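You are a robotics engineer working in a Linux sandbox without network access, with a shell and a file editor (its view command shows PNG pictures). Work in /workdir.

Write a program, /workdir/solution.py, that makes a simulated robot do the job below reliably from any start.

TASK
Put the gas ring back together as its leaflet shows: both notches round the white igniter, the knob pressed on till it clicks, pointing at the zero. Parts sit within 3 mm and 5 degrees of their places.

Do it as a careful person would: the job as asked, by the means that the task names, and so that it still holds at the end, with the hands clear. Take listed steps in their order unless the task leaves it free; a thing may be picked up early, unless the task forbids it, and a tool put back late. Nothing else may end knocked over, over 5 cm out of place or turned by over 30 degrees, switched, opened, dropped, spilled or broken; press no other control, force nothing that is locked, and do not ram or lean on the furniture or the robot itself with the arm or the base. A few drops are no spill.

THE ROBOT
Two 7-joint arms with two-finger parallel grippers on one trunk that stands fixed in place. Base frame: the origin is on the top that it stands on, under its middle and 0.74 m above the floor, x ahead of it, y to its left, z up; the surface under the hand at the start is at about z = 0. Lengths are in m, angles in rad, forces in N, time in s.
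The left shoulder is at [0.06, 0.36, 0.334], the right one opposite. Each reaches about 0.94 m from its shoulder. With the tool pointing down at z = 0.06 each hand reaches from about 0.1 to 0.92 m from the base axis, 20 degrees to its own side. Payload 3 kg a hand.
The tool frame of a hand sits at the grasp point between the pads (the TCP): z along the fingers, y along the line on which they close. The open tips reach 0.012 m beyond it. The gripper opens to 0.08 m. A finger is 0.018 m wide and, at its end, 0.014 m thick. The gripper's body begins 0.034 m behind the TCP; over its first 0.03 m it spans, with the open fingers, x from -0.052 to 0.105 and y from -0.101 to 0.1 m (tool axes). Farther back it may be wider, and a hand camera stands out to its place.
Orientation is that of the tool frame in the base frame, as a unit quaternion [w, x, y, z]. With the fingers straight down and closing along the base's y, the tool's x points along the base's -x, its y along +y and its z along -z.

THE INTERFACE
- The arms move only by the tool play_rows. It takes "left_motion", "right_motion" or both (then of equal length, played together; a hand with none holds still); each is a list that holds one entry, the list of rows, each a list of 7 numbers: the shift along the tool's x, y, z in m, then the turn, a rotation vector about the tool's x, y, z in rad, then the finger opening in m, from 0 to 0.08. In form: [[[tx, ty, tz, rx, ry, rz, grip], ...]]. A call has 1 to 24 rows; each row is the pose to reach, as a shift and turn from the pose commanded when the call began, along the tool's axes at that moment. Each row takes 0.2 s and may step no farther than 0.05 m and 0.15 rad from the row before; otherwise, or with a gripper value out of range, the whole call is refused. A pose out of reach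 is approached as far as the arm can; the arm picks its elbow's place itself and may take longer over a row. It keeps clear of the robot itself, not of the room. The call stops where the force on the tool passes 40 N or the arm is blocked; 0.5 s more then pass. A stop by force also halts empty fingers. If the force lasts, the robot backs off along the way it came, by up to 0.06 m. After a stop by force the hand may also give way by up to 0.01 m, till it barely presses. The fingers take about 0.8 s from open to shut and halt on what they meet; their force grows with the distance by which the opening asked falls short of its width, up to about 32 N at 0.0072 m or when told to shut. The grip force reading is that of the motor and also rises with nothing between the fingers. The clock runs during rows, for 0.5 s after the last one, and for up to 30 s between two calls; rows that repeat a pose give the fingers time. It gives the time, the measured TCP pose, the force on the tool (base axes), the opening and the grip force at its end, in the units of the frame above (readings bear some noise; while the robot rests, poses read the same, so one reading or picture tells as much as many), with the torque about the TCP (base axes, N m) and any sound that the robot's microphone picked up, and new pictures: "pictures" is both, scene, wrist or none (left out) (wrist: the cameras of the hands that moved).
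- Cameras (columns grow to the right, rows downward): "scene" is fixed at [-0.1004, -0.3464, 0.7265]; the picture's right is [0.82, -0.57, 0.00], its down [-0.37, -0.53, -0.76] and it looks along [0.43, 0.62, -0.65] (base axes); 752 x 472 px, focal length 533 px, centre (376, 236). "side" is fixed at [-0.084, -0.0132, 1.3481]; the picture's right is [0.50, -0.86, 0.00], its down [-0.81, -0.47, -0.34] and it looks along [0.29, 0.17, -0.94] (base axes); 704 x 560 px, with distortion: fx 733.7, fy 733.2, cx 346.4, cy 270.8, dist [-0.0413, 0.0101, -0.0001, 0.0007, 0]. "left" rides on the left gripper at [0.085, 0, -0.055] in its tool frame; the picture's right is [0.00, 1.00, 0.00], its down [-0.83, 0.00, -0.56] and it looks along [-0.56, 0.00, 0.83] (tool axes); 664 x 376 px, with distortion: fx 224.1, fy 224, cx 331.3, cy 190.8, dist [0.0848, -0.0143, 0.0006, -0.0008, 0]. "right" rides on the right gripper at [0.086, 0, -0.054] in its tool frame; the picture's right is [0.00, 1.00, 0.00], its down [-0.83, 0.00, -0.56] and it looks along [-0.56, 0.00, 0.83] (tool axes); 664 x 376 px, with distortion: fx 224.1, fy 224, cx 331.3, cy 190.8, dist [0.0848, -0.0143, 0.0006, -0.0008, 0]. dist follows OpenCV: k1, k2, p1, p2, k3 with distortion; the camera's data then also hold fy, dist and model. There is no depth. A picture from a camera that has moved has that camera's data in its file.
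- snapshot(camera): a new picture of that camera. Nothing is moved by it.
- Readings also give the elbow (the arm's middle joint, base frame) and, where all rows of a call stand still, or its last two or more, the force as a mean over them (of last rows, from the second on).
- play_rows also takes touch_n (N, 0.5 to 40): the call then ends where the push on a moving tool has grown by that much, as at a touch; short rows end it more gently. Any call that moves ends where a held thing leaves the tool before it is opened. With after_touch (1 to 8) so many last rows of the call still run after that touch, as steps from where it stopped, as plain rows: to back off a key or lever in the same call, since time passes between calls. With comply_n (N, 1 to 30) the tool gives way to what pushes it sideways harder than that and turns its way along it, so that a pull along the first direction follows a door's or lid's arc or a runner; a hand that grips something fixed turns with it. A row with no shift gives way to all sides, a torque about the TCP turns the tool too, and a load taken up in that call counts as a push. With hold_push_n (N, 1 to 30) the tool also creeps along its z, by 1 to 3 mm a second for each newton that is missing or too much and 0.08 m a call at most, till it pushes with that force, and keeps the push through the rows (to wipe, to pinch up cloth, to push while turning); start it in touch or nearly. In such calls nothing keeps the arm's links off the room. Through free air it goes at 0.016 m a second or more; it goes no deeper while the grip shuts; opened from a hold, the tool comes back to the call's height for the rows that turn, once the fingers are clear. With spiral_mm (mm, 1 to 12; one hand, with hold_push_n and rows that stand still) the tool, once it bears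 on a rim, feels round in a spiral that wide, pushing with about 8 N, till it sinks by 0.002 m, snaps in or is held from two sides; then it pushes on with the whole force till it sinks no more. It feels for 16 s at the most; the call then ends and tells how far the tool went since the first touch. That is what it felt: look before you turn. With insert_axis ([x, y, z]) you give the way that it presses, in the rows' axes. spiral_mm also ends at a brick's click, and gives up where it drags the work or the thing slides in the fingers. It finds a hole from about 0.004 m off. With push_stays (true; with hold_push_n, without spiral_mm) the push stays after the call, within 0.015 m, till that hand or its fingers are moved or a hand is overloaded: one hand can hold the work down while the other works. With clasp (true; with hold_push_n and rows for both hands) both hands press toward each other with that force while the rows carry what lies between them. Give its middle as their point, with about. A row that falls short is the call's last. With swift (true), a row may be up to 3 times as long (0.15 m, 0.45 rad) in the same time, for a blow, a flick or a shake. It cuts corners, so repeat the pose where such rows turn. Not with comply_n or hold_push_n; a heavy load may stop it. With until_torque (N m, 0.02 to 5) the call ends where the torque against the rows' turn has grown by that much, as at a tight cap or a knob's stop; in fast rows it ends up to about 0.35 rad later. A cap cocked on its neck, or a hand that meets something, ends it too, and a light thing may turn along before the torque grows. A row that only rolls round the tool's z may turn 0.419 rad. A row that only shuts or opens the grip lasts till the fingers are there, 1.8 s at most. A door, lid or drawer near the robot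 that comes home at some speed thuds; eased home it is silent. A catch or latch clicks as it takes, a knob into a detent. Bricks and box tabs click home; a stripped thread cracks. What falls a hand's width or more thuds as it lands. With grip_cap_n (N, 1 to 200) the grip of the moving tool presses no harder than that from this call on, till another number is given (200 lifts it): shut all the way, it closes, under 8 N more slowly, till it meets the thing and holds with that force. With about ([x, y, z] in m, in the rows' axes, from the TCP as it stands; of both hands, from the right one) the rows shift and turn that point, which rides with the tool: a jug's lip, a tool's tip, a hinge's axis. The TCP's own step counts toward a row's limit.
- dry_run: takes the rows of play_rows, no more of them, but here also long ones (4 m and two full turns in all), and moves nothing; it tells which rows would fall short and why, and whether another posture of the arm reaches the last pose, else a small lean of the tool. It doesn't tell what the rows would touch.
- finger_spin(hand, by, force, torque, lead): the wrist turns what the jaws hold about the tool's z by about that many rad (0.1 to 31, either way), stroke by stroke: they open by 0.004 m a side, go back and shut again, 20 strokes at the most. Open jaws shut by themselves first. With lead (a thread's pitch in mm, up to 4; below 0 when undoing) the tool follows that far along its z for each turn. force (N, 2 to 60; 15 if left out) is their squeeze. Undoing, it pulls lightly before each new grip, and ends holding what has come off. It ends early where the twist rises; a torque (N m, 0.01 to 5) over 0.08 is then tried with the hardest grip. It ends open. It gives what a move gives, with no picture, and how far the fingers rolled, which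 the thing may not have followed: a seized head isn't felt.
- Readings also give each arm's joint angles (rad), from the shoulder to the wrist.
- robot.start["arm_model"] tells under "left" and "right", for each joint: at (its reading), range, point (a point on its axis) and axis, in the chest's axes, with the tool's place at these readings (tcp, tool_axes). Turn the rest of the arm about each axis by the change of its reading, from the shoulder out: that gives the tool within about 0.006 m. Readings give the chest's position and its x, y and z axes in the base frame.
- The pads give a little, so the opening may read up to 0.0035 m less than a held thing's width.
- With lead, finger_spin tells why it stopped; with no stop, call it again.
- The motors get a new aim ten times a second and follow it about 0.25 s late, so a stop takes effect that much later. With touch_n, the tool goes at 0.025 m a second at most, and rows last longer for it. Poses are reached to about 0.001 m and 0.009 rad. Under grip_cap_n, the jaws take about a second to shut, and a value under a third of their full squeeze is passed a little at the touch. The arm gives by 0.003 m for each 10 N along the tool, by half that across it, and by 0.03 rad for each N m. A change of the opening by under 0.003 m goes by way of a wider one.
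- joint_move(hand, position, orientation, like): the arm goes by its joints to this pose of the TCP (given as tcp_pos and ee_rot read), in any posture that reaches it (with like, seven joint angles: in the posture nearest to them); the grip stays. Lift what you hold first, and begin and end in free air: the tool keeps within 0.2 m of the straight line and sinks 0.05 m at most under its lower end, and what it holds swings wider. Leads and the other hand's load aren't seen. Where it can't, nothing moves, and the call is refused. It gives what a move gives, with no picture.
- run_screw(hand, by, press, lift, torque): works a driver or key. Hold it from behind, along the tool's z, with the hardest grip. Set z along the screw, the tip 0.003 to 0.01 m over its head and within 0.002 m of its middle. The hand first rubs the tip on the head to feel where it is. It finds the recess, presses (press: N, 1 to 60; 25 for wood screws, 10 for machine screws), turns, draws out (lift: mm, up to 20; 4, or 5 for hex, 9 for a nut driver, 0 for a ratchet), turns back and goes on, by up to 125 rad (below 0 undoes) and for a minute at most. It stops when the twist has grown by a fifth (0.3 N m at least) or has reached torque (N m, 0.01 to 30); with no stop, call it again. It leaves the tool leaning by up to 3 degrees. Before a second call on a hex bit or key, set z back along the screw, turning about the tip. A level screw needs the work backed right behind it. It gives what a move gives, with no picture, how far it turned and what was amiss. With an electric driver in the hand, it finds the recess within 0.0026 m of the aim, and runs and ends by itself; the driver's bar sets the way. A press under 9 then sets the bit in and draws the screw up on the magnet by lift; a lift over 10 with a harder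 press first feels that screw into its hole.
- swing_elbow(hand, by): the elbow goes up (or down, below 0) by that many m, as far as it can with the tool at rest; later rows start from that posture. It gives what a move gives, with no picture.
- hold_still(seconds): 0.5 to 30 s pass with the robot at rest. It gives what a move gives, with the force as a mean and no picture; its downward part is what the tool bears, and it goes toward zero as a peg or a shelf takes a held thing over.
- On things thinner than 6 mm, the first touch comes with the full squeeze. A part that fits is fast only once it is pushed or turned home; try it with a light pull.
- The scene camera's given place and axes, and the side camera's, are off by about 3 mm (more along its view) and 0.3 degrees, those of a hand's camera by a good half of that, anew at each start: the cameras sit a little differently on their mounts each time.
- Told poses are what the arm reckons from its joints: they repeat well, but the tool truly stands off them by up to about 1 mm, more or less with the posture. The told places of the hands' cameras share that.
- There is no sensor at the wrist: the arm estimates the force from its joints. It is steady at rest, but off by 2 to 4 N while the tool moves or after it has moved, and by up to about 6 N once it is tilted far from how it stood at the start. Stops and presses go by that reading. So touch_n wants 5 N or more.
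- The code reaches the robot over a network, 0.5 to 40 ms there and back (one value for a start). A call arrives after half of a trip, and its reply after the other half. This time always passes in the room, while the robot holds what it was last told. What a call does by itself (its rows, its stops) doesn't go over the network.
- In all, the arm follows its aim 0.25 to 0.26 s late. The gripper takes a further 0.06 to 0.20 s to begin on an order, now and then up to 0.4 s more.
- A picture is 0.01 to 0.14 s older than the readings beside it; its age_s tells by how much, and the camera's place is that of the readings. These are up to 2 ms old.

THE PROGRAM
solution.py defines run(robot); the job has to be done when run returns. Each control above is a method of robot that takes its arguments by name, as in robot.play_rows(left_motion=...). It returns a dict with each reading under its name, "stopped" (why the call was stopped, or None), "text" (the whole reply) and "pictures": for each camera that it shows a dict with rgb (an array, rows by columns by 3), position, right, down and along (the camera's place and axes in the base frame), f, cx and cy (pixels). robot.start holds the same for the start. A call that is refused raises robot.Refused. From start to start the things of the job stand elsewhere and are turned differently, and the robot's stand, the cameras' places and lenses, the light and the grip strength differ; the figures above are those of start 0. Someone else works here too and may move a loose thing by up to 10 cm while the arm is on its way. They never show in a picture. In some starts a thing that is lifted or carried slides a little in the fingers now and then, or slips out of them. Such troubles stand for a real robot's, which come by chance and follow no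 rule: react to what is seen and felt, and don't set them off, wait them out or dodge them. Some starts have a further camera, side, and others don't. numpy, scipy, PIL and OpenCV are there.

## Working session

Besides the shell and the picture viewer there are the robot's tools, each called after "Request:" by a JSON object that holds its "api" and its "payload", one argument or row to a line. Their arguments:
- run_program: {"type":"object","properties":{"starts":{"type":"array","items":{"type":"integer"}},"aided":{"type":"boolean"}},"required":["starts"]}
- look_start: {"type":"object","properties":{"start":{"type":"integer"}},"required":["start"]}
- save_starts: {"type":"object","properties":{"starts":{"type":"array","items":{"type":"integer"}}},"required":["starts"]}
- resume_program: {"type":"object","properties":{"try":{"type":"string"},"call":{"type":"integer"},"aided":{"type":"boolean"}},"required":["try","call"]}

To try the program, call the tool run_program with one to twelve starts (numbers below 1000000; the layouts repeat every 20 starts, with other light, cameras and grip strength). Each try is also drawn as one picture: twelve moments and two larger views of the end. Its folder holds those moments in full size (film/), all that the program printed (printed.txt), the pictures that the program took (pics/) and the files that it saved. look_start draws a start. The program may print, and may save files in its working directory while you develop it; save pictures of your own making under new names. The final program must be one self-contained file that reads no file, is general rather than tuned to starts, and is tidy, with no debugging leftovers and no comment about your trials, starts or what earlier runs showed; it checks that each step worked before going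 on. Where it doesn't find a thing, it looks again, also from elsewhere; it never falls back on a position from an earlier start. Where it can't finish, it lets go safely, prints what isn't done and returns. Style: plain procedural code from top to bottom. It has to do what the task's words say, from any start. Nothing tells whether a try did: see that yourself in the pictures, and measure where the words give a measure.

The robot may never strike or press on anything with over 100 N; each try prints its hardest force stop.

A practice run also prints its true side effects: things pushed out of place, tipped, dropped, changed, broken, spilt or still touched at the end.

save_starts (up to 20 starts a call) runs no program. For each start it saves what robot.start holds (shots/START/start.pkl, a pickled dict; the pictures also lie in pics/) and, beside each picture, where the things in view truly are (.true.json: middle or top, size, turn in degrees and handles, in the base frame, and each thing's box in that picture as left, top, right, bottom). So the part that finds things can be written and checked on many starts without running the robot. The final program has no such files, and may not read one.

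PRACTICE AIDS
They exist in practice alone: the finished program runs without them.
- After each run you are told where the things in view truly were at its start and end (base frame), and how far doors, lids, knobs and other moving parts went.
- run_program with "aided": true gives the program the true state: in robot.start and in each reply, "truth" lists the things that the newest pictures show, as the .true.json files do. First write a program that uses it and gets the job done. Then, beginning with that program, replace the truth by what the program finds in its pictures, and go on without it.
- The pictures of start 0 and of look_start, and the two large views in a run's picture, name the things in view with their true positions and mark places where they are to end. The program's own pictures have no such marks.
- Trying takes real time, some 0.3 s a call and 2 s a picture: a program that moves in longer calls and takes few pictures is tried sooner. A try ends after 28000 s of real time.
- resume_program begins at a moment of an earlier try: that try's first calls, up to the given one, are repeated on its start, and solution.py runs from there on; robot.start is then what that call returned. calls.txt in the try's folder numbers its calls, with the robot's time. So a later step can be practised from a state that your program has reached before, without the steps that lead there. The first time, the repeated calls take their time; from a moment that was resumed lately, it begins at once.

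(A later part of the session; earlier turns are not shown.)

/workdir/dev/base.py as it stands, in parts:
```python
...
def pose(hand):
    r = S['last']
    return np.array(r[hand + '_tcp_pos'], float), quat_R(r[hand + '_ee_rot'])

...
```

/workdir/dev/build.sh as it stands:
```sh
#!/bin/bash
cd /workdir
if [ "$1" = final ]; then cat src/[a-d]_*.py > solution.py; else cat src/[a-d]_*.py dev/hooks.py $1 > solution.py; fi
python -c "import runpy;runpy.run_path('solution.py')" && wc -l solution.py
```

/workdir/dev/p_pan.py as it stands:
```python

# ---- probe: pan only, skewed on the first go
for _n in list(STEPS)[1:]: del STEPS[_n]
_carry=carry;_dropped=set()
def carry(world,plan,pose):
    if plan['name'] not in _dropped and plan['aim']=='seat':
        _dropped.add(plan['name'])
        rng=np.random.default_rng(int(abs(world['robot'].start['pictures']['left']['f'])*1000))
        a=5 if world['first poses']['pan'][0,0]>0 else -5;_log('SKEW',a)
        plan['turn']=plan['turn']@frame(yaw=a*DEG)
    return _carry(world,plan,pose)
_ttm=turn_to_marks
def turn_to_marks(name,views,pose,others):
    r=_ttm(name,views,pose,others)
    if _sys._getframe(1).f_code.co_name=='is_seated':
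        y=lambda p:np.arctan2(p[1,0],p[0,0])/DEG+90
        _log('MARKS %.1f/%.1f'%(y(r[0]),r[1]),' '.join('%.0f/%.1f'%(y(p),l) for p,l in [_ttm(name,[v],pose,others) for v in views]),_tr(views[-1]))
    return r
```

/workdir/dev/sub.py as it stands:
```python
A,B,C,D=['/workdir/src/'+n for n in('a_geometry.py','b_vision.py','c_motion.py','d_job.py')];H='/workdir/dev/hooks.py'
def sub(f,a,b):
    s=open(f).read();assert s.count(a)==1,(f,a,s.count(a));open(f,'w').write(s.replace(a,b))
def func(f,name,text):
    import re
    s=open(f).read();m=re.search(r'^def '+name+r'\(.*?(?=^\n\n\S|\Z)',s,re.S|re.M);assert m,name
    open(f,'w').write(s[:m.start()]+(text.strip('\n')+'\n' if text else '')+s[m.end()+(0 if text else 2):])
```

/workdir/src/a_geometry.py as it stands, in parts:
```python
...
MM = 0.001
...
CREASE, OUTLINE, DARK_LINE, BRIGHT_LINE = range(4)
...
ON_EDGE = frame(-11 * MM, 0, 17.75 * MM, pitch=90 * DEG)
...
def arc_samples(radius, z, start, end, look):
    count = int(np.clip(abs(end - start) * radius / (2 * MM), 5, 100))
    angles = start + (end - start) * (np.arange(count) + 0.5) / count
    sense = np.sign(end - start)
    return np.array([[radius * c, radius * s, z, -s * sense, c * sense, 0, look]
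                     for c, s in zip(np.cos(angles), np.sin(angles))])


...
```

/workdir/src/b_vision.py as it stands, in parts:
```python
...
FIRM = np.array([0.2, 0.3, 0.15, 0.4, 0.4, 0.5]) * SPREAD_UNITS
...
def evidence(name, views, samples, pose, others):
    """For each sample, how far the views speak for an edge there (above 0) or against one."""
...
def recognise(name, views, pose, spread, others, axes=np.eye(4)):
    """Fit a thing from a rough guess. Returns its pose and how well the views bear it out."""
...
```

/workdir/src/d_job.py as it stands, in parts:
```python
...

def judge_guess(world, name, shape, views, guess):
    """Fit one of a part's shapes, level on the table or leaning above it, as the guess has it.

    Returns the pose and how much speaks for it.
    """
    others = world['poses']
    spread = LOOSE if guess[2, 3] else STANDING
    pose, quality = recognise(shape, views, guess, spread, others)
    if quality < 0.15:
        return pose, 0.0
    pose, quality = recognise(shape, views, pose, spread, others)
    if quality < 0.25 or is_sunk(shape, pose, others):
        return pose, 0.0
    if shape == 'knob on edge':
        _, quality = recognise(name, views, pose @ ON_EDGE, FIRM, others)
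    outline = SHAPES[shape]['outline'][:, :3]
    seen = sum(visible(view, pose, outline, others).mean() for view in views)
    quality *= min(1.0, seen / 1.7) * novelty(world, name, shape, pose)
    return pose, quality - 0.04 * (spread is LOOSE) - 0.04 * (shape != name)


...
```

```bash
cd /workdir && python - <<'E'
exec(open('dev/sub.py').read())
sub(D,'''    if shape == 'knob on edge':
        _, quality = recognise(name, views, pose @ ON_EDGE, FIRM, others)
''','''    if shape == 'knob on edge':
        _, by_pointer = recognise(name, views, pose @ ON_EDGE, FIRM, others)
        quality = max(by_pointer, 0.75 * quality * shows_bore(views, pose @ ON_EDGE, others))
''')
sub(D,'''def judge_guess(''','''def shows_bore(views, pose, others):
    """Whether the views show the hole in the otherwise plain underside of a knob at this pose."""
    rings = [arc_samples(radius * MM, 0.4 * MM, 0, 2 * np.pi, CREASE) for radius in (4, 7)]
    bore, face = (evidence('knob', views, ring, pose, others).mean() for ring in rings)
    return bore > face + 0.1


def judge_guess(''')
E
dev/build.sh dev/p_pan.py; python dev/s1.py 25 20 knob 0 165 166 167;python dev/s1.py 25 20 knob 0.28 162 163 164; python dev/s1.py 25 20 knob 0 148 149 150
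```

```text
1861 solution.py
== 25 20 knob [165, 166, 167] [0.5, 0.557, 0.018] y -135.0 t 90 7.2s
  0.61 knob on edge [-0.2  0.5 -0.3] tilt 0 yaw -45
  0.40 upturned knob [ 0.4 -0.9 -7. ] tilt 0 yaw -0
  0.00 knob [ 2.7 -0.1 -7. ] tilt 0 yaw 8
== 25 20 knob [162, 163, 164] [0.5, 0.557, 0.018] y -135.0 t 90 18.6s
  0.63 knob on edge [-0.2  0.6 -0.3] tilt 0 yaw -45
  0.39 upturned knob [ 0.1  0.4 -7. ] tilt 0 yaw -0
  0.36 upturned knob [-240.6   99.3   -7. ] tilt 0 yaw -0
  0.34 upturned knob [ -72.  -228.7   61.1] tilt 17 yaw 1
  0.31 knob [-63.4 102.4  -7. ] tilt 0 yaw 111
== 25 20 knob [148, 149, 150] [0.241, 0.499, 0.018] y -67.0 t 90 6.3s
  0.91 knob on edge [ 0.3 -0.2 -0.3] tilt 0 yaw 23
  0.48 knob [-1.2 -1.1 -7. ] tilt 0 yaw -151
  0.43 upturned knob [ 0.2 -0.3 -7. ] tilt 0 yaw 0
  0.12 knob on edge [-2.7 22.8 -0.3] tilt 0 yaw -4
```

Request:
{"api": "run_program", "payload": {
  "starts": [5,7,13],
  "aided": true
}}

```text
start 5: the program ran to its end; ended at 348 s after 182 calls; force stops 0; side effects: none; picture: runs/028_start5/film.png
truly, at the start (base frame, m): drip pan middle [0.241, 0.08, 0.007], turned -118.0 degrees; burner crown middle [0.43, 0.507, 0.011], turned -5.0 degrees; burner cap middle [0.358, 0.591, 0.007], turned -161.0 degrees; pan support middle [0.198, 0.597, 0.025], turned -177.0 degrees; coffee pot star middle [0.422, 0.154, 0.006], turned 126.0 degrees; knob collar middle [0.56, 0.049, 0.004], turned 10.0 degrees; gas knob middle [0.396, 0.037, 0.011], turned -115.0 degrees; tall peg middle [0.414, -0.087, 0.062], turned 90.0 degrees; tall peg middle [0.37, -0.043, 0.062], turned 90.0 degrees; short peg middle [0.414, -0.043, 0.041], turned 90.0 degrees; short peg middle [0.37, -0.087, 0.041], turned 90.0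 degrees; short peg middle [0.326, -0.043, 0.041], turned 90.0 degrees; gas ring middle [0.346, 0.36, 0.042], turned -90.0 degrees; tall peg middle [0.282, -0.043, 0.062], turned 90.0 degrees; short peg middle [0.326, -0.087, 0.041], turned 90.0 degrees; tall peg middle [0.282, -0.087, 0.062], turned 90.0 degrees
truly, at the end (base frame, m): drip pan middle [0.362, 0.361, 0.065], turned -90.0 degrees; burner crown middle [0.43, 0.507, 0.011], turned -5.0 degrees; burner cap middle [0.358, 0.591, 0.007], turned -161.0 degrees; pan support middle [0.198, 0.597, 0.025], turned -177.0 degrees; coffee pot star middle [0.422, 0.154, 0.006], turned 126.0 degrees; knob collar middle [0.56, 0.049, 0.004], turned 10.0 degrees; gas knob middle [0.396, 0.037, 0.011], turned -115.0 degrees; gas ring leaflet middle [0.633, 0.375, 0.133], turned -92.0 degrees; gas ring middle [0.346, 0.36, 0.042], turned -90.0 degrees; saucer rack leaflet middle [0.63, -0.3, 0.133], turned -90.0 degrees; peg rail middle [0.401, -0.3, 0.009], turned 90.0 degrees; peg rail middle [0.463, -0.3, 0.009], turned 90.0 degrees; drip slab middle [0.281, -0.3, 0.013], turned -90.0 degrees; tall peg middle [0.414, -0.087, 0.062], turned 90.0 degrees
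The gas ring is back together.

start 7: the program ran to its end; ended at 497 s after 209 calls; force stops 0; side effects: none; picture: runs/028_start7/film.png
truly, at the start (base frame, m): drip pan middle [0.251, -0.18, 0.007], turned -6.0 degrees; burner crown middle [0.364, 0.241, 0.011], turned -32.0 degrees; burner cap middle [0.48, 0.307, 0.007], turned 91.0 degrees; pan support middle [0.217, 0.266, 0.025], turned -98.0 degrees; coffee pot star middle [0.413, -0.178, 0.006], turned 123.0 degrees; knob collar middle [0.383, -0.3, 0.004], turned -58.0 degrees; gas knob middle [0.482, -0.406, 0.011], turned 166.0 degrees; gas ring leaflet middle [0.63, -0.03, 0.133], turned -89.0 degrees; tall peg middle [0.414, -0.437, 0.062], turned 90.0 degrees; short peg middle [0.414, -0.393, 0.041], turned 90.0 degrees; tall peg middle [0.37, -0.393, 0.062], turned 90.0 degrees; gas ring middle [0.346, 0.01, 0.042], turned -90.0 degrees; short peg middle [0.37, -0.437, 0.041], turned 90.0 degrees; short peg middle [0.326, -0.393, 0.041], turned 90.0 degrees; short peg middle [0.326, -0.437, 0.041], turned 90.0 degrees; tall peg middle [0.282, -0.393, 0.062], turned 90.0 degrees
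truly, at the end (base frame, m): drip pan middle [0.363, 0.01, 0.065], turned -90.0 degrees; burner crown middle [0.364, 0.241, 0.011], turned -32.0 degrees; burner cap middle [0.48, 0.307, 0.007], turned 91.0 degrees; pan support middle [0.217, 0.266, 0.025], turned -98.0 degrees; coffee pot star middle [0.413, -0.178, 0.006], turned 123.0 degrees; knob collar middle [0.383, -0.3, 0.004], turned -58.0 degrees; gas knob middle [0.482, -0.406, 0.011], turned 166.0 degrees; tall peg middle [0.414, -0.437, 0.062], turned 90.0 degrees; tall peg middle [0.37, -0.393, 0.062], turned 90.0 degrees; short peg middle [0.414, -0.393, 0.041], turned 90.0 degrees; short peg middle [0.37, -0.437, 0.041], turned 90.0 degrees; short peg middle [0.326, -0.437, 0.041], turned 90.0 degrees; tall peg middle [0.282, -0.437, 0.062], turned 90.0 degrees; short peg middle [0.326, -0.393, 0.041], turned 90.0 degrees; tall peg middle [0.282, -0.393, 0.062], turned 90.0 degrees; toy pail middle [0.436, 0.4, 0.017], turned 120.0 degrees
The gas ring is back together.

start 13: the program ran to its end; ended at 311 s after 172 calls; force stops 0; side effects: none; picture: runs/028_start13/film.png
truly, at the start (base frame, m): drip pan middle [0.064, -0.149, 0.007], turned -59.0 degrees; burner crown middle [0.388, 0.223, 0.011], turned -5.0 degrees; burner cap middle [0.404, 0.31, 0.007], turned -80.0 degrees; pan support middle [0.23, 0.26, 0.025], turned -8.0 degrees; coffee pot star middle [0.262, -0.213, 0.006], turned -94.0 degrees; knob collar middle [0.334, -0.319, 0.004], turned -159.0 degrees; gas knob middle [0.399, -0.256, 0.011], turned 114.0 degrees; gas ring leaflet middle [0.561, -0.045, 0.133], turned -87.0 degrees; short peg middle [0.364, -0.393, 0.041], turned 90.0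 degrees; tall peg middle [0.32, -0.393, 0.062], turned 90.0 degrees; tall peg middle [0.364, -0.437, 0.062], turned 90.0 degrees; short peg middle [0.32, -0.437, 0.041], turned 90.0 degrees; short peg middle [0.276, -0.393, 0.041], turned 90.0 degrees; tall peg middle [0.232, -0.393, 0.062], turned 90.0 degrees; short peg middle [0.276, -0.437, 0.041], turned 90.0 degrees; tall peg middle [0.232, -0.437, 0.062], turned 90.0 degrees
truly, at the end (base frame, m): drip pan middle [0.312, 0.01, 0.065], turned -90.0 degrees; burner crown middle [0.388, 0.223, 0.011], turned -5.0 degrees; burner cap middle [0.404, 0.31, 0.007], turned -80.0 degrees; pan support middle [0.23, 0.26, 0.025], turned -8.0 degrees; coffee pot star middle [0.262, -0.213, 0.006], turned -94.0 degrees; knob collar middle [0.334, -0.319, 0.004], turned -159.0 degrees; gas knob middle [0.399, -0.256, 0.011], turned 114.0 degrees; tall peg middle [0.364, -0.437, 0.062], turned 90.0 degrees; tall peg middle [0.32, -0.393, 0.062], turned 90.0 degrees; short peg middle [0.364, -0.393, 0.041], turned 90.0 degrees; short peg middle [0.32, -0.437, 0.041], turned 90.0 degrees; toy pail middle [0.386, 0.4, 0.017], turned 120.0 degrees; roof knob middle [0.376, 0.46, 0.009], turned 90.0 degrees; short peg middle [0.276, -0.437, 0.041], turned 90.0 degrees; short peg middle [0.276, -0.393, 0.041], turned 90.0 degrees; roof knob middle [0.376, 0.515, 0.009], turned 90.0 degrees
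The gas ring is back together.
```

```bash
cd /workdir && dev/build.sh && df -h /workdir | tail -1
```

```text
1843 solution.py
/dev/vda        252G   20G   62G  25% /
```

Request:
{"api": "run_program", "payload": {
  "starts": [60,61,62,63,64,65,66,67,68,69]
}}

```text
start 60: the program ran to its end; ended at 434 s after 305 calls; force stops 0; side effects: none; picture: runs/029_start60/film.png
truly, at the start (base frame, m): drip pan middle [0.186, 0.032, 0.007], turned 128.0 degrees; burner crown middle [0.391, 0.421, 0.011], turned -75.0 degrees; burner cap middle [0.5, 0.558, 0.007], turned -35.0 degrees; pan support middle [0.224, 0.489, 0.025], turned 10.0 degrees; coffee pot star middle [0.356, 0.08, 0.006], turned 167.0 degrees; knob collar middle [0.354, -0.038, 0.004], turned -137.0 degrees; gas knob middle [0.458, 0.081, 0.011], turned -100.0 degrees; gas ring leaflet middle [0.616, 0.221, 0.133], turned -87.0 degrees; short peg middle [0.414, -0.143, 0.041], turned 90.0 degrees; tall peg middle [0.414, -0.187, 0.062], turned 90.0 degrees; tall peg middle [0.37, -0.143, 0.062], turned 90.0 degrees; short peg middle [0.37, -0.187, 0.041], turned 90.0 degrees; gas ring middle [0.346, 0.26, 0.042], turned -90.0 degrees; short peg middle [0.326, -0.143, 0.041], turned 90.0 degrees; toy pail middle [0.436, 0.65, 0.017], turned 120.0 degrees; grey stone ring middle [0.346, 0.665, 0.006], turned 90.0 degrees
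truly, at the end (base frame, m): drip pan middle [0.362, 0.261, 0.065], turned -90.0 degrees; burner crown middle [0.362, 0.26, 0.075], turned -90.0 degrees; burner cap middle [0.362, 0.26, 0.086], turned -5.0 degrees; pan support middle [0.362, 0.261, 0.083], turned 0.0 degrees; coffee pot star middle [0.362, 0.262, 0.106], turned -180.0 degrees; knob collar middle [0.243, 0.261, 0.062], turned 132.0 degrees; gas knob middle [0.243, 0.26, 0.078], turned -89.0 degrees; saucer rack leaflet middle [0.63, -0.4, 0.133], turned -90.0 degrees; peg rail middle [0.401, -0.4, 0.009], turned 90.0 degrees; peg rail middle [0.463, -0.4, 0.009], turned 90.0 degrees; gas ring middle [0.346, 0.26, 0.042], turned -90.0 degrees; drip slab middle [0.281, -0.4, 0.013], turned -90.0 degrees; tall peg middle [0.414, -0.187, 0.062], turned 90.0 degrees; gas ring leaflet middle [0.616, 0.221, 0.133], turned -87.0 degrees; toy pail middle [0.436, 0.65, 0.017], turned 120.0 degrees; short peg middle [0.37, -0.187, 0.041], turned 90.0 degrees
The gas ring is back together.

start 61: the program ran to its end; ended at 597 s after 464 calls; force stops 0; side effects: none; picture: runs/029_start61/film.png
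truly, at the start (base frame, m): drip pan middle [0.272, -0.242, 0.007], turned 162.0 degrees; burner crown middle [0.365, 0.112, 0.011], turned -5.0 degrees; burner cap middle [0.585, 0.252, 0.007], turned 110.0 degrees; pan support middle [0.215, 0.161, 0.025], turned 92.0 degrees; coffee pot star middle [0.436, -0.215, 0.006], turned 130.0 degrees; knob collar middle [0.199, -0.365, 0.004], turned -8.0 degrees; gas knob middle [0.405, -0.341, 0.011], turned -109.0 degrees; gas ring leaflet middle [0.622, -0.036, 0.133], turned -90.0 degrees; tall peg middle [0.37, -0.443, 0.062], turned 90.0 degrees; short peg middle [0.414, -0.443, 0.041], turned 90.0 degrees; tall peg middle [0.414, -0.487, 0.062], turned 90.0 degrees; tall peg middle [0.282, -0.443, 0.062], turned 90.0 degrees; short peg middle [0.326, -0.443, 0.041], turned 90.0 degrees; short peg middle [0.37, -0.487, 0.041], turned 90.0 degrees; tall peg middle [0.282, -0.487, 0.062], turned 90.0 degrees; short peg middle [0.326, -0.487, 0.041], turned 90.0 degrees
truly, at the end (base frame, m): drip pan middle [0.362, -0.039, 0.065], turned -90.0 degrees; burner crown middle [0.361, -0.04, 0.075], turned -90.0 degrees; burner cap middle [0.362, -0.04, 0.086], turned 110.0 degrees; pan support middle [0.362, -0.04, 0.083], turned 90.0 degrees; coffee pot star middle [0.362, -0.04, 0.106], turned 180.0 degrees; knob collar middle [0.243, -0.04, 0.062], turned 121.0 degrees; gas knob middle [0.243, -0.04, 0.078], turned -90.0 degrees; tall peg middle [0.414, -0.487, 0.062], turned 90.0 degrees; tall peg middle [0.37, -0.443, 0.062], turned 90.0 degrees; short peg middle [0.414, -0.443, 0.041], turned 90.0 degrees; short peg middle [0.37, -0.487, 0.041], turned 90.0 degrees; short peg middle [0.326, -0.443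, 0.041], turned 90.0 degrees; tall peg middle [0.282, -0.443, 0.062], turned 90.0 degrees; short peg middle [0.326, -0.487, 0.041], turned 90.0 degrees; tall peg middle [0.282, -0.487, 0.062], turned 90.0 degrees; roof knob middle [0.426, 0.41, 0.009], turned 90.0 degrees
The gas ring is back together.

start 62: the program ran to its end; ended at 492 s after 314 calls; force stops 0; side effects: none; picture: runs/029_start62/film.png
truly, at the start (base frame, m): drip pan middle [0.119, -0.212, 0.007], turned 84.0 degrees; burner crown middle [0.399, 0.121, 0.011], turned 147.0 degrees; burner cap middle [0.496, 0.275, 0.007], turned 65.0 degrees; pan support middle [0.253, 0.169, 0.025], turned -177.0 degrees; coffee pot star middle [0.431, -0.236, 0.006], turned 112.0 degrees; knob collar middle [0.548, -0.279, 0.004], turned 90.0 degrees; gas knob middle [0.608, -0.344, 0.011], turned -74.0 degrees; gas ring leaflet middle [0.632, -0.021, 0.133], turned -88.0 degrees; tall peg middle [0.414, -0.487, 0.062], turned 90.0 degrees; short peg middle [0.414, -0.443, 0.041], turned 90.0 degrees; tall peg middle [0.37, -0.443, 0.062], turned 90.0 degrees; short peg middle [0.326, -0.443, 0.041], turned 90.0 degrees; short peg middle [0.326, -0.487, 0.041], turned 90.0 degrees; tall peg middle [0.282, -0.443, 0.062], turned 90.0 degrees; tall peg middle [0.282, -0.487, 0.062], turned 90.0 degrees; saucer rack leaflet middle [0.63, -0.7, 0.133], turned -90.0 degrees
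truly, at the end (base frame, m): drip pan middle [0.362, -0.04, 0.065], turned -90.0 degrees; burner crown middle [0.361, -0.04, 0.075], turned -90.0 degrees; burner cap middle [0.362, -0.04, 0.086], turned 66.0 degrees; pan support middle [0.362, -0.041, 0.083], turned -180.0 degrees; coffee pot star middle [0.363, -0.041, 0.106], turned -180.0 degrees; knob collar middle [0.243, -0.041, 0.062], turned 16.0 degrees; gas knob middle [0.243, -0.041, 0.078], turned -89.0 degrees; tall peg middle [0.414, -0.487, 0.062], turned 90.0 degrees; tall peg middle [0.37, -0.443, 0.062], turned 90.0 degrees; short peg middle [0.414, -0.443, 0.041], turned 90.0 degrees; short peg middle [0.37, -0.487, 0.041], turned 90.0 degrees; short peg middle [0.326, -0.443, 0.041], turned 90.0 degrees; tall peg middle [0.282, -0.443, 0.062], turned 90.0 degrees; short peg middle [0.326, -0.487, 0.041], turned 90.0 degrees; tall peg middle [0.282, -0.487, 0.062], turned 90.0 degrees; roof knob middle [0.426, 0.41, 0.009], turned 90.0 degrees
The gas ring is back together.

start 63: the program ran to its end; ended at 484 s after 310 calls; force stops 0; side effects: none; picture: runs/029_start63/film.png
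truly, at the start (base frame, m): drip pan middle [0.268, -0.156, 0.007], turned -174.0 degrees; burner crown middle [0.438, 0.27, 0.011], turned 110.0 degrees; burner cap middle [0.412, 0.36, 0.007], turned 114.0 degrees; pan support middle [0.229, 0.28, 0.025], turned -99.0 degrees; coffee pot star middle [0.436, -0.115, 0.006], turned 130.0 degrees; knob collar middle [0.322, -0.277, 0.004], turned -65.0 degrees; gas knob middle [0.487, -0.312, 0.011], turned 9.0 degrees; tall peg middle [0.414, -0.387, 0.062], turned 90.0 degrees; short peg middle [0.414, -0.343, 0.041], turned 90.0 degrees; gas ring leaflet middle [0.63, 0.06, 0.133], turned -90.0 degrees; tall peg middle [0.37, -0.343, 0.062], turned 90.0 degrees; short peg middle [0.37, -0.387, 0.041], turned 90.0 degrees; short peg middle [0.326, -0.343, 0.041], turned 90.0 degrees; short peg middle [0.326, -0.387, 0.041], turned 90.0 degrees; saucer rack leaflet middle [0.63, -0.6, 0.133], turned -90.0 degrees; tall peg middle [0.282, -0.343, 0.062], turned 90.0 degrees
truly, at the end (base frame, m): drip pan middle [0.363, 0.06, 0.065], turned -90.0 degrees; burner crown middle [0.363, 0.06, 0.075], turned -90.0 degrees; burner cap middle [0.363, 0.061, 0.086], turned 64.0 degrees; pan support middle [0.362, 0.06, 0.083], turned -180.0 degrees; coffee pot star middle [0.362, 0.06, 0.106], turned -180.0 degrees; knob collar middle [0.244, 0.06, 0.062], turned 56.0 degrees; gas knob middle [0.243, 0.06, 0.078], turned -91.0 degrees; tall peg middle [0.414, -0.387, 0.062], turned 90.0 degrees; tall peg middle [0.37, -0.343, 0.062], turned 90.0 degrees; short peg middle [0.37, -0.387, 0.041], turned 90.0 degrees; short peg middle [0.414, -0.343, 0.041], turned 90.0 degrees; short peg middle [0.326, -0.387, 0.041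], turned 90.0 degrees; tall peg middle [0.282, -0.387, 0.062], turned 90.0 degrees; toy pail middle [0.436, 0.45, 0.017], turned 120.0 degrees; short peg middle [0.326, -0.343, 0.041], turned 90.0 degrees; tall peg middle [0.282, -0.343, 0.062], turned 90.0 degrees
The gas ring is back together.

start 64: the program ran to its end; ended at 539 s after 343 calls; force stops 0; side effects: none; picture: runs/029_start64/film.png
truly, at the start (base frame, m): drip pan middle [0.226, -0.191, 0.007], turned 22.0 degrees; burner crown middle [0.455, 0.305, 0.011], turned -117.0 degrees; burner cap middle [0.479, 0.21, 0.007], turned 9.0 degrees; pan support middle [0.251, 0.244, 0.025], turned 46.0 degrees; coffee pot star middle [0.397, -0.174, 0.006], turned 133.0 degrees; knob collar middle [0.487, -0.356, 0.004], turned 19.0 degrees; gas knob middle [0.557, -0.365, 0.011], turned 110.0 degrees; gas ring leaflet middle [0.626, -0.035, 0.133], turned -91.0 degrees; tall peg middle [0.414, -0.437, 0.062], turned 90.0 degrees; tall peg middle [0.37, -0.393, 0.062], turned 90.0 degrees; short peg middle [0.414, -0.393, 0.041], turned 90.0 degrees; short peg middle [0.37, -0.437, 0.041], turned 90.0 degrees; short peg middle [0.326, -0.437, 0.041], turned 90.0 degrees; short peg middle [0.326, -0.393, 0.041], turned 90.0 degrees; tall peg middle [0.282, -0.437, 0.062], turned 90.0 degrees; tall peg middle [0.282, -0.393, 0.062], turned 90.0 degrees
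truly, at the end (base frame, m): drip pan middle [0.362, 0.01, 0.065], turned -90.0 degrees; burner crown middle [0.362, 0.01, 0.075], turned -90.0 degrees; burner cap middle [0.362, 0.009, 0.086], turned -143.0 degrees; pan support middle [0.362, 0.009, 0.083], turned 0.0 degrees; coffee pot star middle [0.362, 0.009, 0.106], turned 180.0 degrees; knob collar middle [0.243, 0.009, 0.062], turned 50.0 degrees; gas knob middle [0.243, 0.009, 0.078], turned -91.0 degrees; tall peg middle [0.414, -0.437, 0.062], turned 90.0 degrees; tall peg middle [0.37, -0.393, 0.062], turned 90.0 degrees; short peg middle [0.414, -0.393, 0.041], turned 90.0 degrees; short peg middle [0.37, -0.437, 0.041], turned 90.0 degrees; short peg middle [0.326, -0.437, 0.041], turned 90.0 degrees; tall peg middle [0.282, -0.437, 0.062], turned 90.0 degrees; short peg middle [0.326, -0.393, 0.041], turned 90.0 degrees; tall peg middle [0.282, -0.393, 0.062], turned 90.0 degrees; toy pail middle [0.436, 0.4, 0.017], turned 120.0 degrees
The gas ring is back together.

start 65: the program ran to its end; ended at 1114 s after 857 calls; force stops 0; side effects: none; picture: runs/029_start65/film.png
truly, at the start (base frame, m): drip pan middle [0.241, 0.08, 0.007], turned -118.0 degrees; burner crown middle [0.43, 0.507, 0.011], turned -5.0 degrees; burner cap middle [0.358, 0.591, 0.007], turned -161.0 degrees; pan support middle [0.198, 0.597, 0.025], turned -177.0 degrees; coffee pot star middle [0.422, 0.154, 0.006], turned 126.0 degrees; knob collar middle [0.56, 0.049, 0.004], turned 10.0 degrees; gas knob middle [0.396, 0.037, 0.011], turned -115.0 degrees; tall peg middle [0.414, -0.087, 0.062], turned 90.0 degrees; tall peg middle [0.37, -0.043, 0.062], turned 90.0 degrees;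 short peg middle [0.414, -0.043, 0.041], turned 90.0 degrees; short peg middle [0.37, -0.087, 0.041], turned 90.0 degrees; short peg middle [0.326, -0.043, 0.041], turned 90.0 degrees; tall peg middle [0.282, -0.043, 0.062], turned 90.0 degrees; short peg middle [0.326, -0.087, 0.041], turned 90.0 degrees; tall peg middle [0.282, -0.087, 0.062], turned 90.0 degrees; gas ring leaflet middle [0.633, 0.375, 0.133], turned -92.0 degrees
truly, at the end (base frame, m): drip pan middle [0.362, 0.36, 0.065], turned -90.0 degrees; burner crown middle [0.362, 0.36, 0.075], turned -90.0 degrees; burner cap middle [0.362, 0.36, 0.086], turned -162.0 degrees; pan support middle [0.362, 0.36, 0.083], turned 90.0 degrees; coffee pot star middle [0.362, 0.36, 0.106], turned -180.0 degrees; knob collar middle [0.243, 0.359, 0.062], turned 160.0 degrees; gas knob middle [0.243, 0.36, 0.078], turned -88.0 degrees; gas ring middle [0.346, 0.36, 0.042], turned -90.0 degrees; saucer rack leaflet middle [0.63, -0.3, 0.133], turned -90.0 degrees; peg rail middle [0.463, -0.3, 0.009], turned 90.0 degrees; peg rail middle [0.401, -0.3, 0.009], turned 90.0 degrees; gas ring leaflet middle [0.633, 0.375, 0.133], turned -92.0 degrees; drip slab middle [0.281, -0.3, 0.013], turned -90.0 degrees; tall peg middle [0.282, -0.043, 0.062], turned 90.0 degrees; short peg middle [0.238, -0.043, 0.041], turned 90.0 degrees; red stone ring middle [0.251, 0.765, 0.006], turned 123.0 degrees
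The gas ring is back together.

start 66: the program ran to its end; ended at 443 s after 307 calls; force stops 0; side effects: none; picture: runs/029_start66/film.png
truly, at the start (base frame, m): drip pan middle [0.13, -0.204, 0.007], turned -129.0 degrees; burner crown middle [0.411, 0.204, 0.011], turned -28.0 degrees; burner cap middle [0.43, 0.3, 0.007], turned -119.0 degrees; pan support middle [0.248, 0.245, 0.025], turned 22.0 degrees; coffee pot star middle [0.368, -0.165, 0.006], turned 145.0 degrees; knob collar middle [0.426, -0.371, 0.004], turned -50.0 degrees; gas knob middle [0.413, -0.28, 0.011], turned -165.0 degrees; gas ring leaflet middle [0.58, 0.01, 0.133], turned -90.0 degrees; tall peg middle [0.364, -0.437, 0.062], turned 90.0 degrees; short peg middle [0.364, -0.393, 0.041], turned 90.0 degrees; tall peg middle [0.32, -0.393, 0.062], turned 90.0 degrees; short peg middle [0.32, -0.437, 0.041], turned 90.0 degrees; short peg middle [0.276, -0.393, 0.041], turned 90.0 degrees; short peg middle [0.276, -0.437, 0.041], turned 90.0 degrees; tall peg middle [0.232, -0.393, 0.062], turned 90.0 degrees; tall peg middle [0.232, -0.437, 0.062], turned 90.0 degrees
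truly, at the end (base frame, m): drip pan middle [0.313, 0.01, 0.065], turned -90.0 degrees; burner crown middle [0.312, 0.01, 0.075], turned -90.0 degrees; burner cap middle [0.311, 0.01, 0.086], turned -179.0 degrees; pan support middle [0.312, 0.011, 0.083], turned 0.0 degrees; coffee pot star middle [0.313, 0.01, 0.106], turned 180.0 degrees; knob collar middle [0.194, 0.011, 0.062], turned -20.0 degrees; gas knob middle [0.193, 0.01, 0.078], turned -91.0 degrees; tall peg middle [0.364, -0.437, 0.062], turned 90.0 degrees; tall peg middle [0.32, -0.393, 0.062], turned 90.0 degrees; short peg middle [0.364, -0.393, 0.041], turned 90.0 degrees; short peg middle [0.32, -0.437, 0.041], turned 90.0 degrees; toy pail middle [0.386, 0.4, 0.017], turned 120.0 degrees; roof knob middle [0.376, 0.46, 0.009], turned 90.0 degrees; short peg middle [0.276, -0.437, 0.041], turned 90.0 degrees; short peg middle [0.276, -0.393, 0.041], turned 90.0 degrees; roof knob middle [0.376, 0.515, 0.009], turned 90.0 degrees
The gas ring is back together.

start 67: the program ran to its end; ended at 624 s after 441 calls; force stops 0; side effects: none; picture: runs/029_start67/film.png
truly, at the start (base frame, m): drip pan middle [0.251, -0.18, 0.007], turned -6.0 degrees; burner crown middle [0.364, 0.241, 0.011], turned -32.0 degrees; burner cap middle [0.48, 0.307, 0.007], turned 91.0 degrees; pan support middle [0.217, 0.266, 0.025], turned -98.0 degrees; coffee pot star middle [0.413, -0.178, 0.006], turned 123.0 degrees; knob collar middle [0.383, -0.3, 0.004], turned -58.0 degrees; gas knob middle [0.482, -0.405, 0.011], turned 166.0 degrees; gas ring leaflet middle [0.63, -0.03, 0.133], turned -89.0 degrees; tall peg middle [0.414, -0.437, 0.062], turned 90.0 degrees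; tall peg middle [0.37, -0.393, 0.062], turned 90.0 degrees; short peg middle [0.414, -0.393, 0.041], turned 90.0 degrees; short peg middle [0.37, -0.437, 0.041], turned 90.0 degrees; short peg middle [0.326, -0.393, 0.041], turned 90.0 degrees; short peg middle [0.326, -0.437, 0.041], turned 90.0 degrees; tall peg middle [0.282, -0.393, 0.062], turned 90.0 degrees; tall peg middle [0.282, -0.437, 0.062], turned 90.0 degrees
truly, at the end (base frame, m): drip pan middle [0.361, 0.01, 0.065], turned -90.0 degrees; burner crown middle [0.362, 0.01, 0.075], turned -90.0 degrees; burner cap middle [0.362, 0.011, 0.086], turned 61.0 degrees; pan support middle [0.362, 0.01, 0.083], turned -180.0 degrees; coffee pot star middle [0.362, 0.009, 0.106], turned -180.0 degrees; knob collar middle [0.244, 0.01, 0.062], turned 29.0 degrees; gas knob middle [0.243, 0.01, 0.078], turned -90.0 degrees; tall peg middle [0.414, -0.437, 0.062], turned 90.0 degrees; tall peg middle [0.37, -0.393, 0.062], turned 90.0 degrees; short peg middle [0.414, -0.393, 0.041], turned 90.0 degrees; short peg middle [0.37, -0.437, 0.041], turned 90.0 degrees; short peg middle [0.326, -0.437, 0.041], turned 90.0 degrees; tall peg middle [0.282, -0.437, 0.062], turned 90.0 degrees; short peg middle [0.326, -0.393, 0.041], turned 90.0 degrees; tall peg middle [0.282, -0.393, 0.062], turned 90.0 degrees; toy pail middle [0.436, 0.4, 0.017], turned 120.0 degrees
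The gas ring is back together.

start 68: the program ran to its end; ended at 562 s after 430 calls; force stops 0; side effects: none; picture: runs/029_start68/film.png
truly, at the start (base frame, m): drip pan middle [0.203, 0.073, 0.007], turned -85.0 degrees; burner crown middle [0.441, 0.513, 0.011], turned -13.0 degrees; burner cap middle [0.422, 0.611, 0.007], turned -1.0 degrees; pan support middle [0.236, 0.567, 0.025], turned 91.0 degrees; coffee pot star middle [0.389, 0.143, 0.006], turned 107.0 degrees; knob collar middle [0.27, 0.194, 0.004], turned -103.0 degrees; gas knob middle [0.479, 0.036, 0.011], turned -56.0 degrees; short peg middle [0.414, -0.043, 0.041], turned 90.0 degrees; tall peg middle [0.37, -0.043, 0.062], turned 90.0 degrees; tall peg middle [0.414, -0.087, 0.062], turned 90.0 degrees; short peg middle [0.37, -0.087, 0.041], turned 90.0 degrees; short peg middle [0.326, -0.043, 0.041], turned 90.0 degrees; tall peg middle [0.282, -0.043, 0.062], turned 90.0 degrees; short peg middle [0.326, -0.087, 0.041], turned 90.0 degrees; tall peg middle [0.282, -0.087, 0.062], turned 90.0 degrees; peg holder middle [0.326, -0.065, 0.011], turned -90.0 degrees
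truly, at the end (base frame, m): drip pan middle [0.362, 0.36, 0.065], turned -90.0 degrees; burner crown middle [0.361, 0.36, 0.075], turned -90.0 degrees; burner cap middle [0.362, 0.361, 0.086], turned -91.0 degrees; pan support middle [0.362, 0.359, 0.083], turned 90.0 degrees; coffee pot star middle [0.362, 0.359, 0.106], turned 180.0 degrees; knob collar middle [0.243, 0.36, 0.062], turned -72.0 degrees; gas knob middle [0.243, 0.36, 0.078], turned -90.0 degrees; gas ring leaflet middle [0.633, 0.366, 0.133], turned -91.0 degrees; gas ring middle [0.346, 0.36, 0.042], turned -90.0 degrees; saucer rack leaflet middle [0.63, -0.3, 0.133], turned -90.0 degrees; peg rail middle [0.463, -0.3, 0.009], turned 90.0 degrees; peg rail middle [0.401, -0.3, 0.009], turned 90.0 degrees; drip slab middle [0.281, -0.3, 0.013], turned -90.0 degrees; tall peg middle [0.414, -0.087, 0.062], turned 90.0 degrees
The gas ring is back together.

start 69: the program ran to its end; ended at 2185 s after 989 calls; force stops 1, the hardest at 42 N; side effects: none; picture: runs/029_start69/film.png
truly, at the start (base frame, m): drip pan middle [0.235, -0.272, 0.007], turned 67.0 degrees; burner crown middle [0.413, 0.123, 0.011], turned -27.0 degrees; burner cap middle [0.443, 0.265, 0.007], turned -147.0 degrees; pan support middle [0.14, 0.169, 0.025], turned 176.0 degrees; coffee pot star middle [0.404, -0.227, 0.006], turned 117.0 degrees; knob collar middle [0.549, -0.378, 0.004], turned -170.0 degrees; gas knob middle [0.392, -0.361, 0.011], turned -85.0 degrees; gas ring leaflet middle [0.638, -0.06, 0.133], turned -90.0 degrees; tall peg middle [0.37, -0.443, 0.062], turned 90.0 degrees; tall peg middle [0.414, -0.487, 0.062], turned 90.0 degrees; short peg middle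 [0.414, -0.443, 0.041], turned 90.0 degrees; short peg middle [0.37, -0.487, 0.041], turned 90.0 degrees; short peg middle [0.326, -0.443, 0.041], turned 90.0 degrees; tall peg middle [0.282, -0.443, 0.062], turned 90.0 degrees; short peg middle [0.326, -0.487, 0.041], turned 90.0 degrees; tall peg middle [0.282, -0.487, 0.062], turned 90.0 degrees
truly, at the end (base frame, m): drip pan middle [0.361, -0.04, 0.065], turned -90.0 degrees; burner crown middle [0.362, -0.04, 0.075], turned -90.0 degrees; burner cap middle [0.362, -0.04, 0.086], turned 153.0 degrees; pan support middle [0.378, -0.037, 0.086], turned -90.0 degrees; coffee pot star middle [0.404, -0.227, 0.006], turned 117.0 degrees; knob collar middle [0.549, -0.378, 0.004], turned -170.0 degrees; gas knob middle [0.392, -0.361, 0.011], turned -85.0 degrees; tall peg middle [0.414, -0.487, 0.062], turned 90.0 degrees; tall peg middle [0.37, -0.443, 0.062], turned 90.0 degrees; short peg middle [0.414, -0.443, 0.041], turned 90.0 degrees; short peg middle [0.37, -0.487, 0.041], turned 90.0 degrees; short peg middle [0.326, -0.443, 0.041], turned 90.0 degrees; tall peg middle [0.282, -0.443, 0.062], turned 90.0 degrees; short peg middle [0.326, -0.487, 0.041], turned 90.0 degrees; tall peg middle [0.282, -0.487, 0.062], turned 90.0 degrees; roof knob middle [0.426, 0.41, 0.009], turned 90.0 degrees
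Not fitted: support, star, collar, knob
```

```bash
cd /workdir && python dev/sum2.py 29 | cut -c1-600; echo; grep -n -E "support|CALL|DRY|UNTW|LAID|CARRY|WATCH" runs/029_start69/log.txt | grep -v -E "close_in|sight_load|best_lean" | cut -c1-230 | head -60
```

```text
===== 029_start60
 434 END cpu 47 rss 290
===== 029_start61
support  |R171 <185 left the tool> NOPICK S |R202 
star  |R233 <245 left the tool> S |R258 
collar  |L367drag S |L392 
 597 END cpu 58 rss 288
===== 029_start62
 492 END cpu 46 rss 288
===== 029_start63
 484 END cpu 46 rss 287
===== 029_start64
cap  |L136 NOPICK S |L160 
knob  |R297 NH 
 539 END cpu 50 rss 290
===== 029_start65
support  |L165 <178 left the tool> NOPICK S |L198 
knob  |L398table S |R443 S |L559 NH NH NH NH NH NH Sq0.72 |L777 NH NH NH 
 1114 END cpu 281 rss 334
===== 029_start66
knob  |L263 NH 
 443 END cpu 47 rss 288
===== 029_start67
pan  |L51 NOPICK S |L76 
knob  |R373table S |R408 
 624 END cpu 67 rss 289
===== 029_start68
crown  |L101 NH 
knob  |L347table S |R391 
 562 END cpu 75 rss 288
===== 029_start69
pan  |L51 NOPICK S |L70 LOST <91 passed> S |L128 
support  |R246 LOST S |R306 LOST <325 blocked> Sq0.78 |L371 LOST Sq0.79 |R442 LOST Sq0.80 |L507 LOST Sq0.79 |R570 LOST Sq0.80 |L630 LOST Sq0.79 |R693 LOST Sq0.79 |L755 LOST Sq0.77 |R816 LOST Sq0.77 |L878 LOST Sq0.79 |L944 LOST FAILED
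 2185 END cpu 608 rss 288

6:   65   f3 detect support q0.94 (140.9 169.4 0.0|85.9 0.0 0.0)
32:  159  WATCH lost 0.0027
35:  174 CALL 91 play_rows left [4.6, 2.3, 1.9] 0.0015 stopped in row 4 (left hand): the force on the tool passed its limit at 42 N (the readings are from after the stop); the commanded pose is now the measured one
36:  181 LAID True
151:  431 PLAN support right call 246 pitch 0 r0.490 tw-40 yaw86 -> r0.408 tw3 yaw90 cost 0.7 (362.2 -39.6 57.8|90.0 0.0 -0.1) w6 J0.4,-0.6,-0.6,2.6,-0.4,1.2,-0.5 seat
158:  452   f115 pick support v84/1 q0.92 [0.20 0.13 0.05|0.01 -0.01 0.03] (140.2 170.7 -0.5|85.9 0.1 0.0) 
161:  454 PICK support [-0.04 -0.08 0.01|0.08 -5.84 0.04] 0.006 20.4
165:  461  watch support c262 (-11.8 0.4 36.2|-0.4 12.2 -0.3) SLIDE [-0.83 0.01 0.58|0.01 12.37 -0.02] 
168:  465  WATCH lost 0.006
171:  483 LAID True
172:  503 UNTW r z0.34 0.7,-0.8,-0.8,2.5,-0.5,1.2,-0.3 > -0.1,-0.5,-0.1,2.6,-0.1,1.1,-0.7
174:  548   f126 sightings support v94 q0.89 (141.3 169.0 0.0|85.8 0.0 0.0)  
175:  548 SEARCH support (141.3 169.0 0.0|85.8 0.0 0.0) 
176:  548 PLAN support right call 306 pitch 0 r0.489 tw-40 yaw86 -> r0.474 tw92 yaw-180 cost 0.9 (362.4 -39.3 58.0|-180.0 0.0 0.1) w6 J0.6,0.0,0.7,2.4,-0.1,0.7,-1.7 seat
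183:  563   f133 pick support v100/1 q0.91 [0.19 0.09 0.08|0.01 -0.05 -0.01] (140.4 170.0 -0.6|85.8 0.0 -0.0) 
186:  565 PICK support [0.65 -0.08 0.33|0.09 -7.68 0.04] 0.006 20.9
190:  572  watch support c320 (-10.7 -1.0 37.0|0.0 11.1 -0.3) SLIDE [-0.56 -0.01 0.52|0.00 11.52 -0.04] 
193:  576  WATCH lost 0.006
194:  582 CALL 325 play_rows right [-2.9, -2.8, -3.3] 0.006 stopped in row 4 (right hand): the arm was blocked (arm near the robot's body); the commanded pose is now the measured one
195:  590 CARRYFAIL (410.1 -39.3 172.4 0.006
196:  590 LAID False
197:  590 CALL 328 play_rows right [-0.1, -1.5, -2.2] 0.006 stopped in row 12 (right hand): the force on the tool changed by as much as was asked; the commanded pose now lies on the row's line, as far along as the tool got
198:  611 UNTW r z0.34 -2.4,0.8,2.4,2.5,-0.5,1.2,-0.3 > -0.1,-0.5,-0.1,2.6,-0.1,1.1,-0.7
362:  645   f304 sightings support v109 q0.78 (374.4 -38.0 59.9|0.0 2.0 -0.1)  
507:  690   f449 sightings support v112 q0.78 (374.5 -38.0 60.2|90.0 0.1 2.0)  
508:  690 SEARCH support (374.5 -38.0 60.2|90.0 0.1 2.0) 
509:  721 PLAN support left call 371 pitch 0 r0.478 tw2 yaw-90 -> r0.465 tw5 yaw-90 cost 0.5 (362.3 -39.7 57.8|90.0 0.1 -0.1) w6 J-0.9,-0.6,0.4,2.6,0.2,1.1,-1.0 seat
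516:  740   f456 pick support v118/1 q0.81 [0.01 -0.32 0.14|0.02 0.07 0.04] (374.5 -38.2 60.4|90.0 0.2 2.1) 
519:  742 PICK support [0.66 -0.43 -0.26|-0.09 -6.73 -0.02] 0.006 21.0
523:  743  watch support c386 (6.3 -0.8 40.6|0.2 -7.5 -0.2) SLIDE [-0.49 0.01 0.22|0.02 7.66 0.03] 
527:  746  watch support c388 (6.6 0.3 19.9|0.1 -7.7 -0.0) SLIDE [-0.42 -0.02 0.48|-0.03 7.72 0.02] 
530:  750  WATCH lost 0.006
533:  763 LAID True
534:  777 UNTW l z0.34 -2.3,0.9,2.3,2.5,-0.7,1.3,-0.2 > -0.1,-0.5,-0.1,2.6,-0.1,1.1,-0.7
689:  825   f623 sightings support v129 q0.82 (375.3 -37.3 60.2|90.1 0.1 2.0)  supp:0.36
825:  880   f759 sightings support v132 q0.79 (375.8 -37.4 60.2|0.1 2.0 -0.1)  
826:  880 SEARCH support (375.8 -37.4 60.2|0.1 2.0 -0.1) 
827:  880 PLAN support right call 442 pitch 0 r0.492 tw-4 yaw90 -> r0.475 tw-6 yaw90 cost 0.5 (362.3 -40.0 57.8|-0.1 0.0 -0.0) w6 J0.5,-0.0,0.2,2.5,-0.1,0.6,-2.3 seat
834:  917   f766 pick support v138/1 q0.84 [0.10 -0.10 0.02|-0.02 -0.03 -0.04] (375.7 -37.3 60.5|0.1 2.0 -0.2) 
837:  919 PICK support [-0.35 -0.10 -0.15|0.08 8.75 0.06] 0.006 21.2
841:  921  watch support c455 (-0.2 5.9 39.5|0.1 0.1 8.2) SLIDE [0.61 -0.01 0.38|-0.03 -8.07 -0.00] 
844:  924  WATCH lost 0.006
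847:  937 LAID True
1011:  981   f939 sightings support v148 q0.81 (375.5 -38.0 60.2|0.1 2.0 -0.1)  supp:0.35
1165: 1039   f1093 sightings support v151 q0.80 (375.8 -37.9 60.2|0.0 1.9 -0.1)  
1166: 1039 SEARCH support (375.8 -37.9 60.2|0.0 1.9 -0.1) 
1167: 1075 PLAN support left call 507 pitch 0 r0.549 tw9 yaw-90 -> r0.538 tw11 yaw-90 cost 0.6 (362.8 -39.3 58.0|-0.1 0.0 -0.1) w6 J0.3,-0.6,-0.4,2.6,-0.2,1.1,-0.6 seat
1174: 1092   f1100 pick support v157/1 q0.83 [0.47 -0.08 -0.15|-0.02 0.01 0.12] (376.0 -38.4 60.1|0.1 2.1 -0.1) 
1177: 1094 PICK support [-0.65 -0.43 -0.62|-0.08 7.73 -0.02] 0.006 21.0
1181: 1095  watch support c521 (0.9 -6.5 40.2|-0.3 0.2 -8.0) SLIDE [0.61 0.02 0.32|0.02 -7.92 -0.02] 
1185: 1098  watch support c523 (0.1 -8.0 18.5|-0.1 0.1 -9.2) SLIDE [0.62 -0.03 0.57|-0.04 -9.23 -0.04] 
1188: 1102  WATCH lost 0.006
1191: 1114 LAID True
1355: 1160   f1276 sightings support v168 q0.78 (376.1 -38.0 60.0|0.0 1.9 -0.1)  
1491: 1205   f1412 sightings support v171 q0.79 (376.0 -37.8 60.3|0.1 2.0 -0.1)  supp:0.31 supp:0.31
1492: 1205 SEARCH support (376.0 -37.8 60.3|0.1 2.0 -0.1) 
1493: 1205 PLAN support right call 570 pitch 0 r0.492 tw-86 yaw0 -> r0.473 tw-88 yaw-0 cost 0.7 (362.6 -39.7 57.7|-0.0 0.0 -0.0) w6 J0.6,-0.0,0.1,2.5,-0.1,0.6,-2.3 seat
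1500: 1243   f1419 pick support v177/1 q0.85 [-0.14 0.21 0.11|0.04 -0.02 0.19] (376.0 -37.6 60.7|0.3 2.1 0.1) 
1503: 1244 PICK support [-1.13 -0.09 0.13|0.09 11.74 0.08] 0.006 20.7
1507: 1247  watch support c584 (8.1 -0.2 37.8|-0.1 -9.3 0.3) SLIDE [0.49 -0.02 0.40|-0.01 -9.21 0.02] 
```

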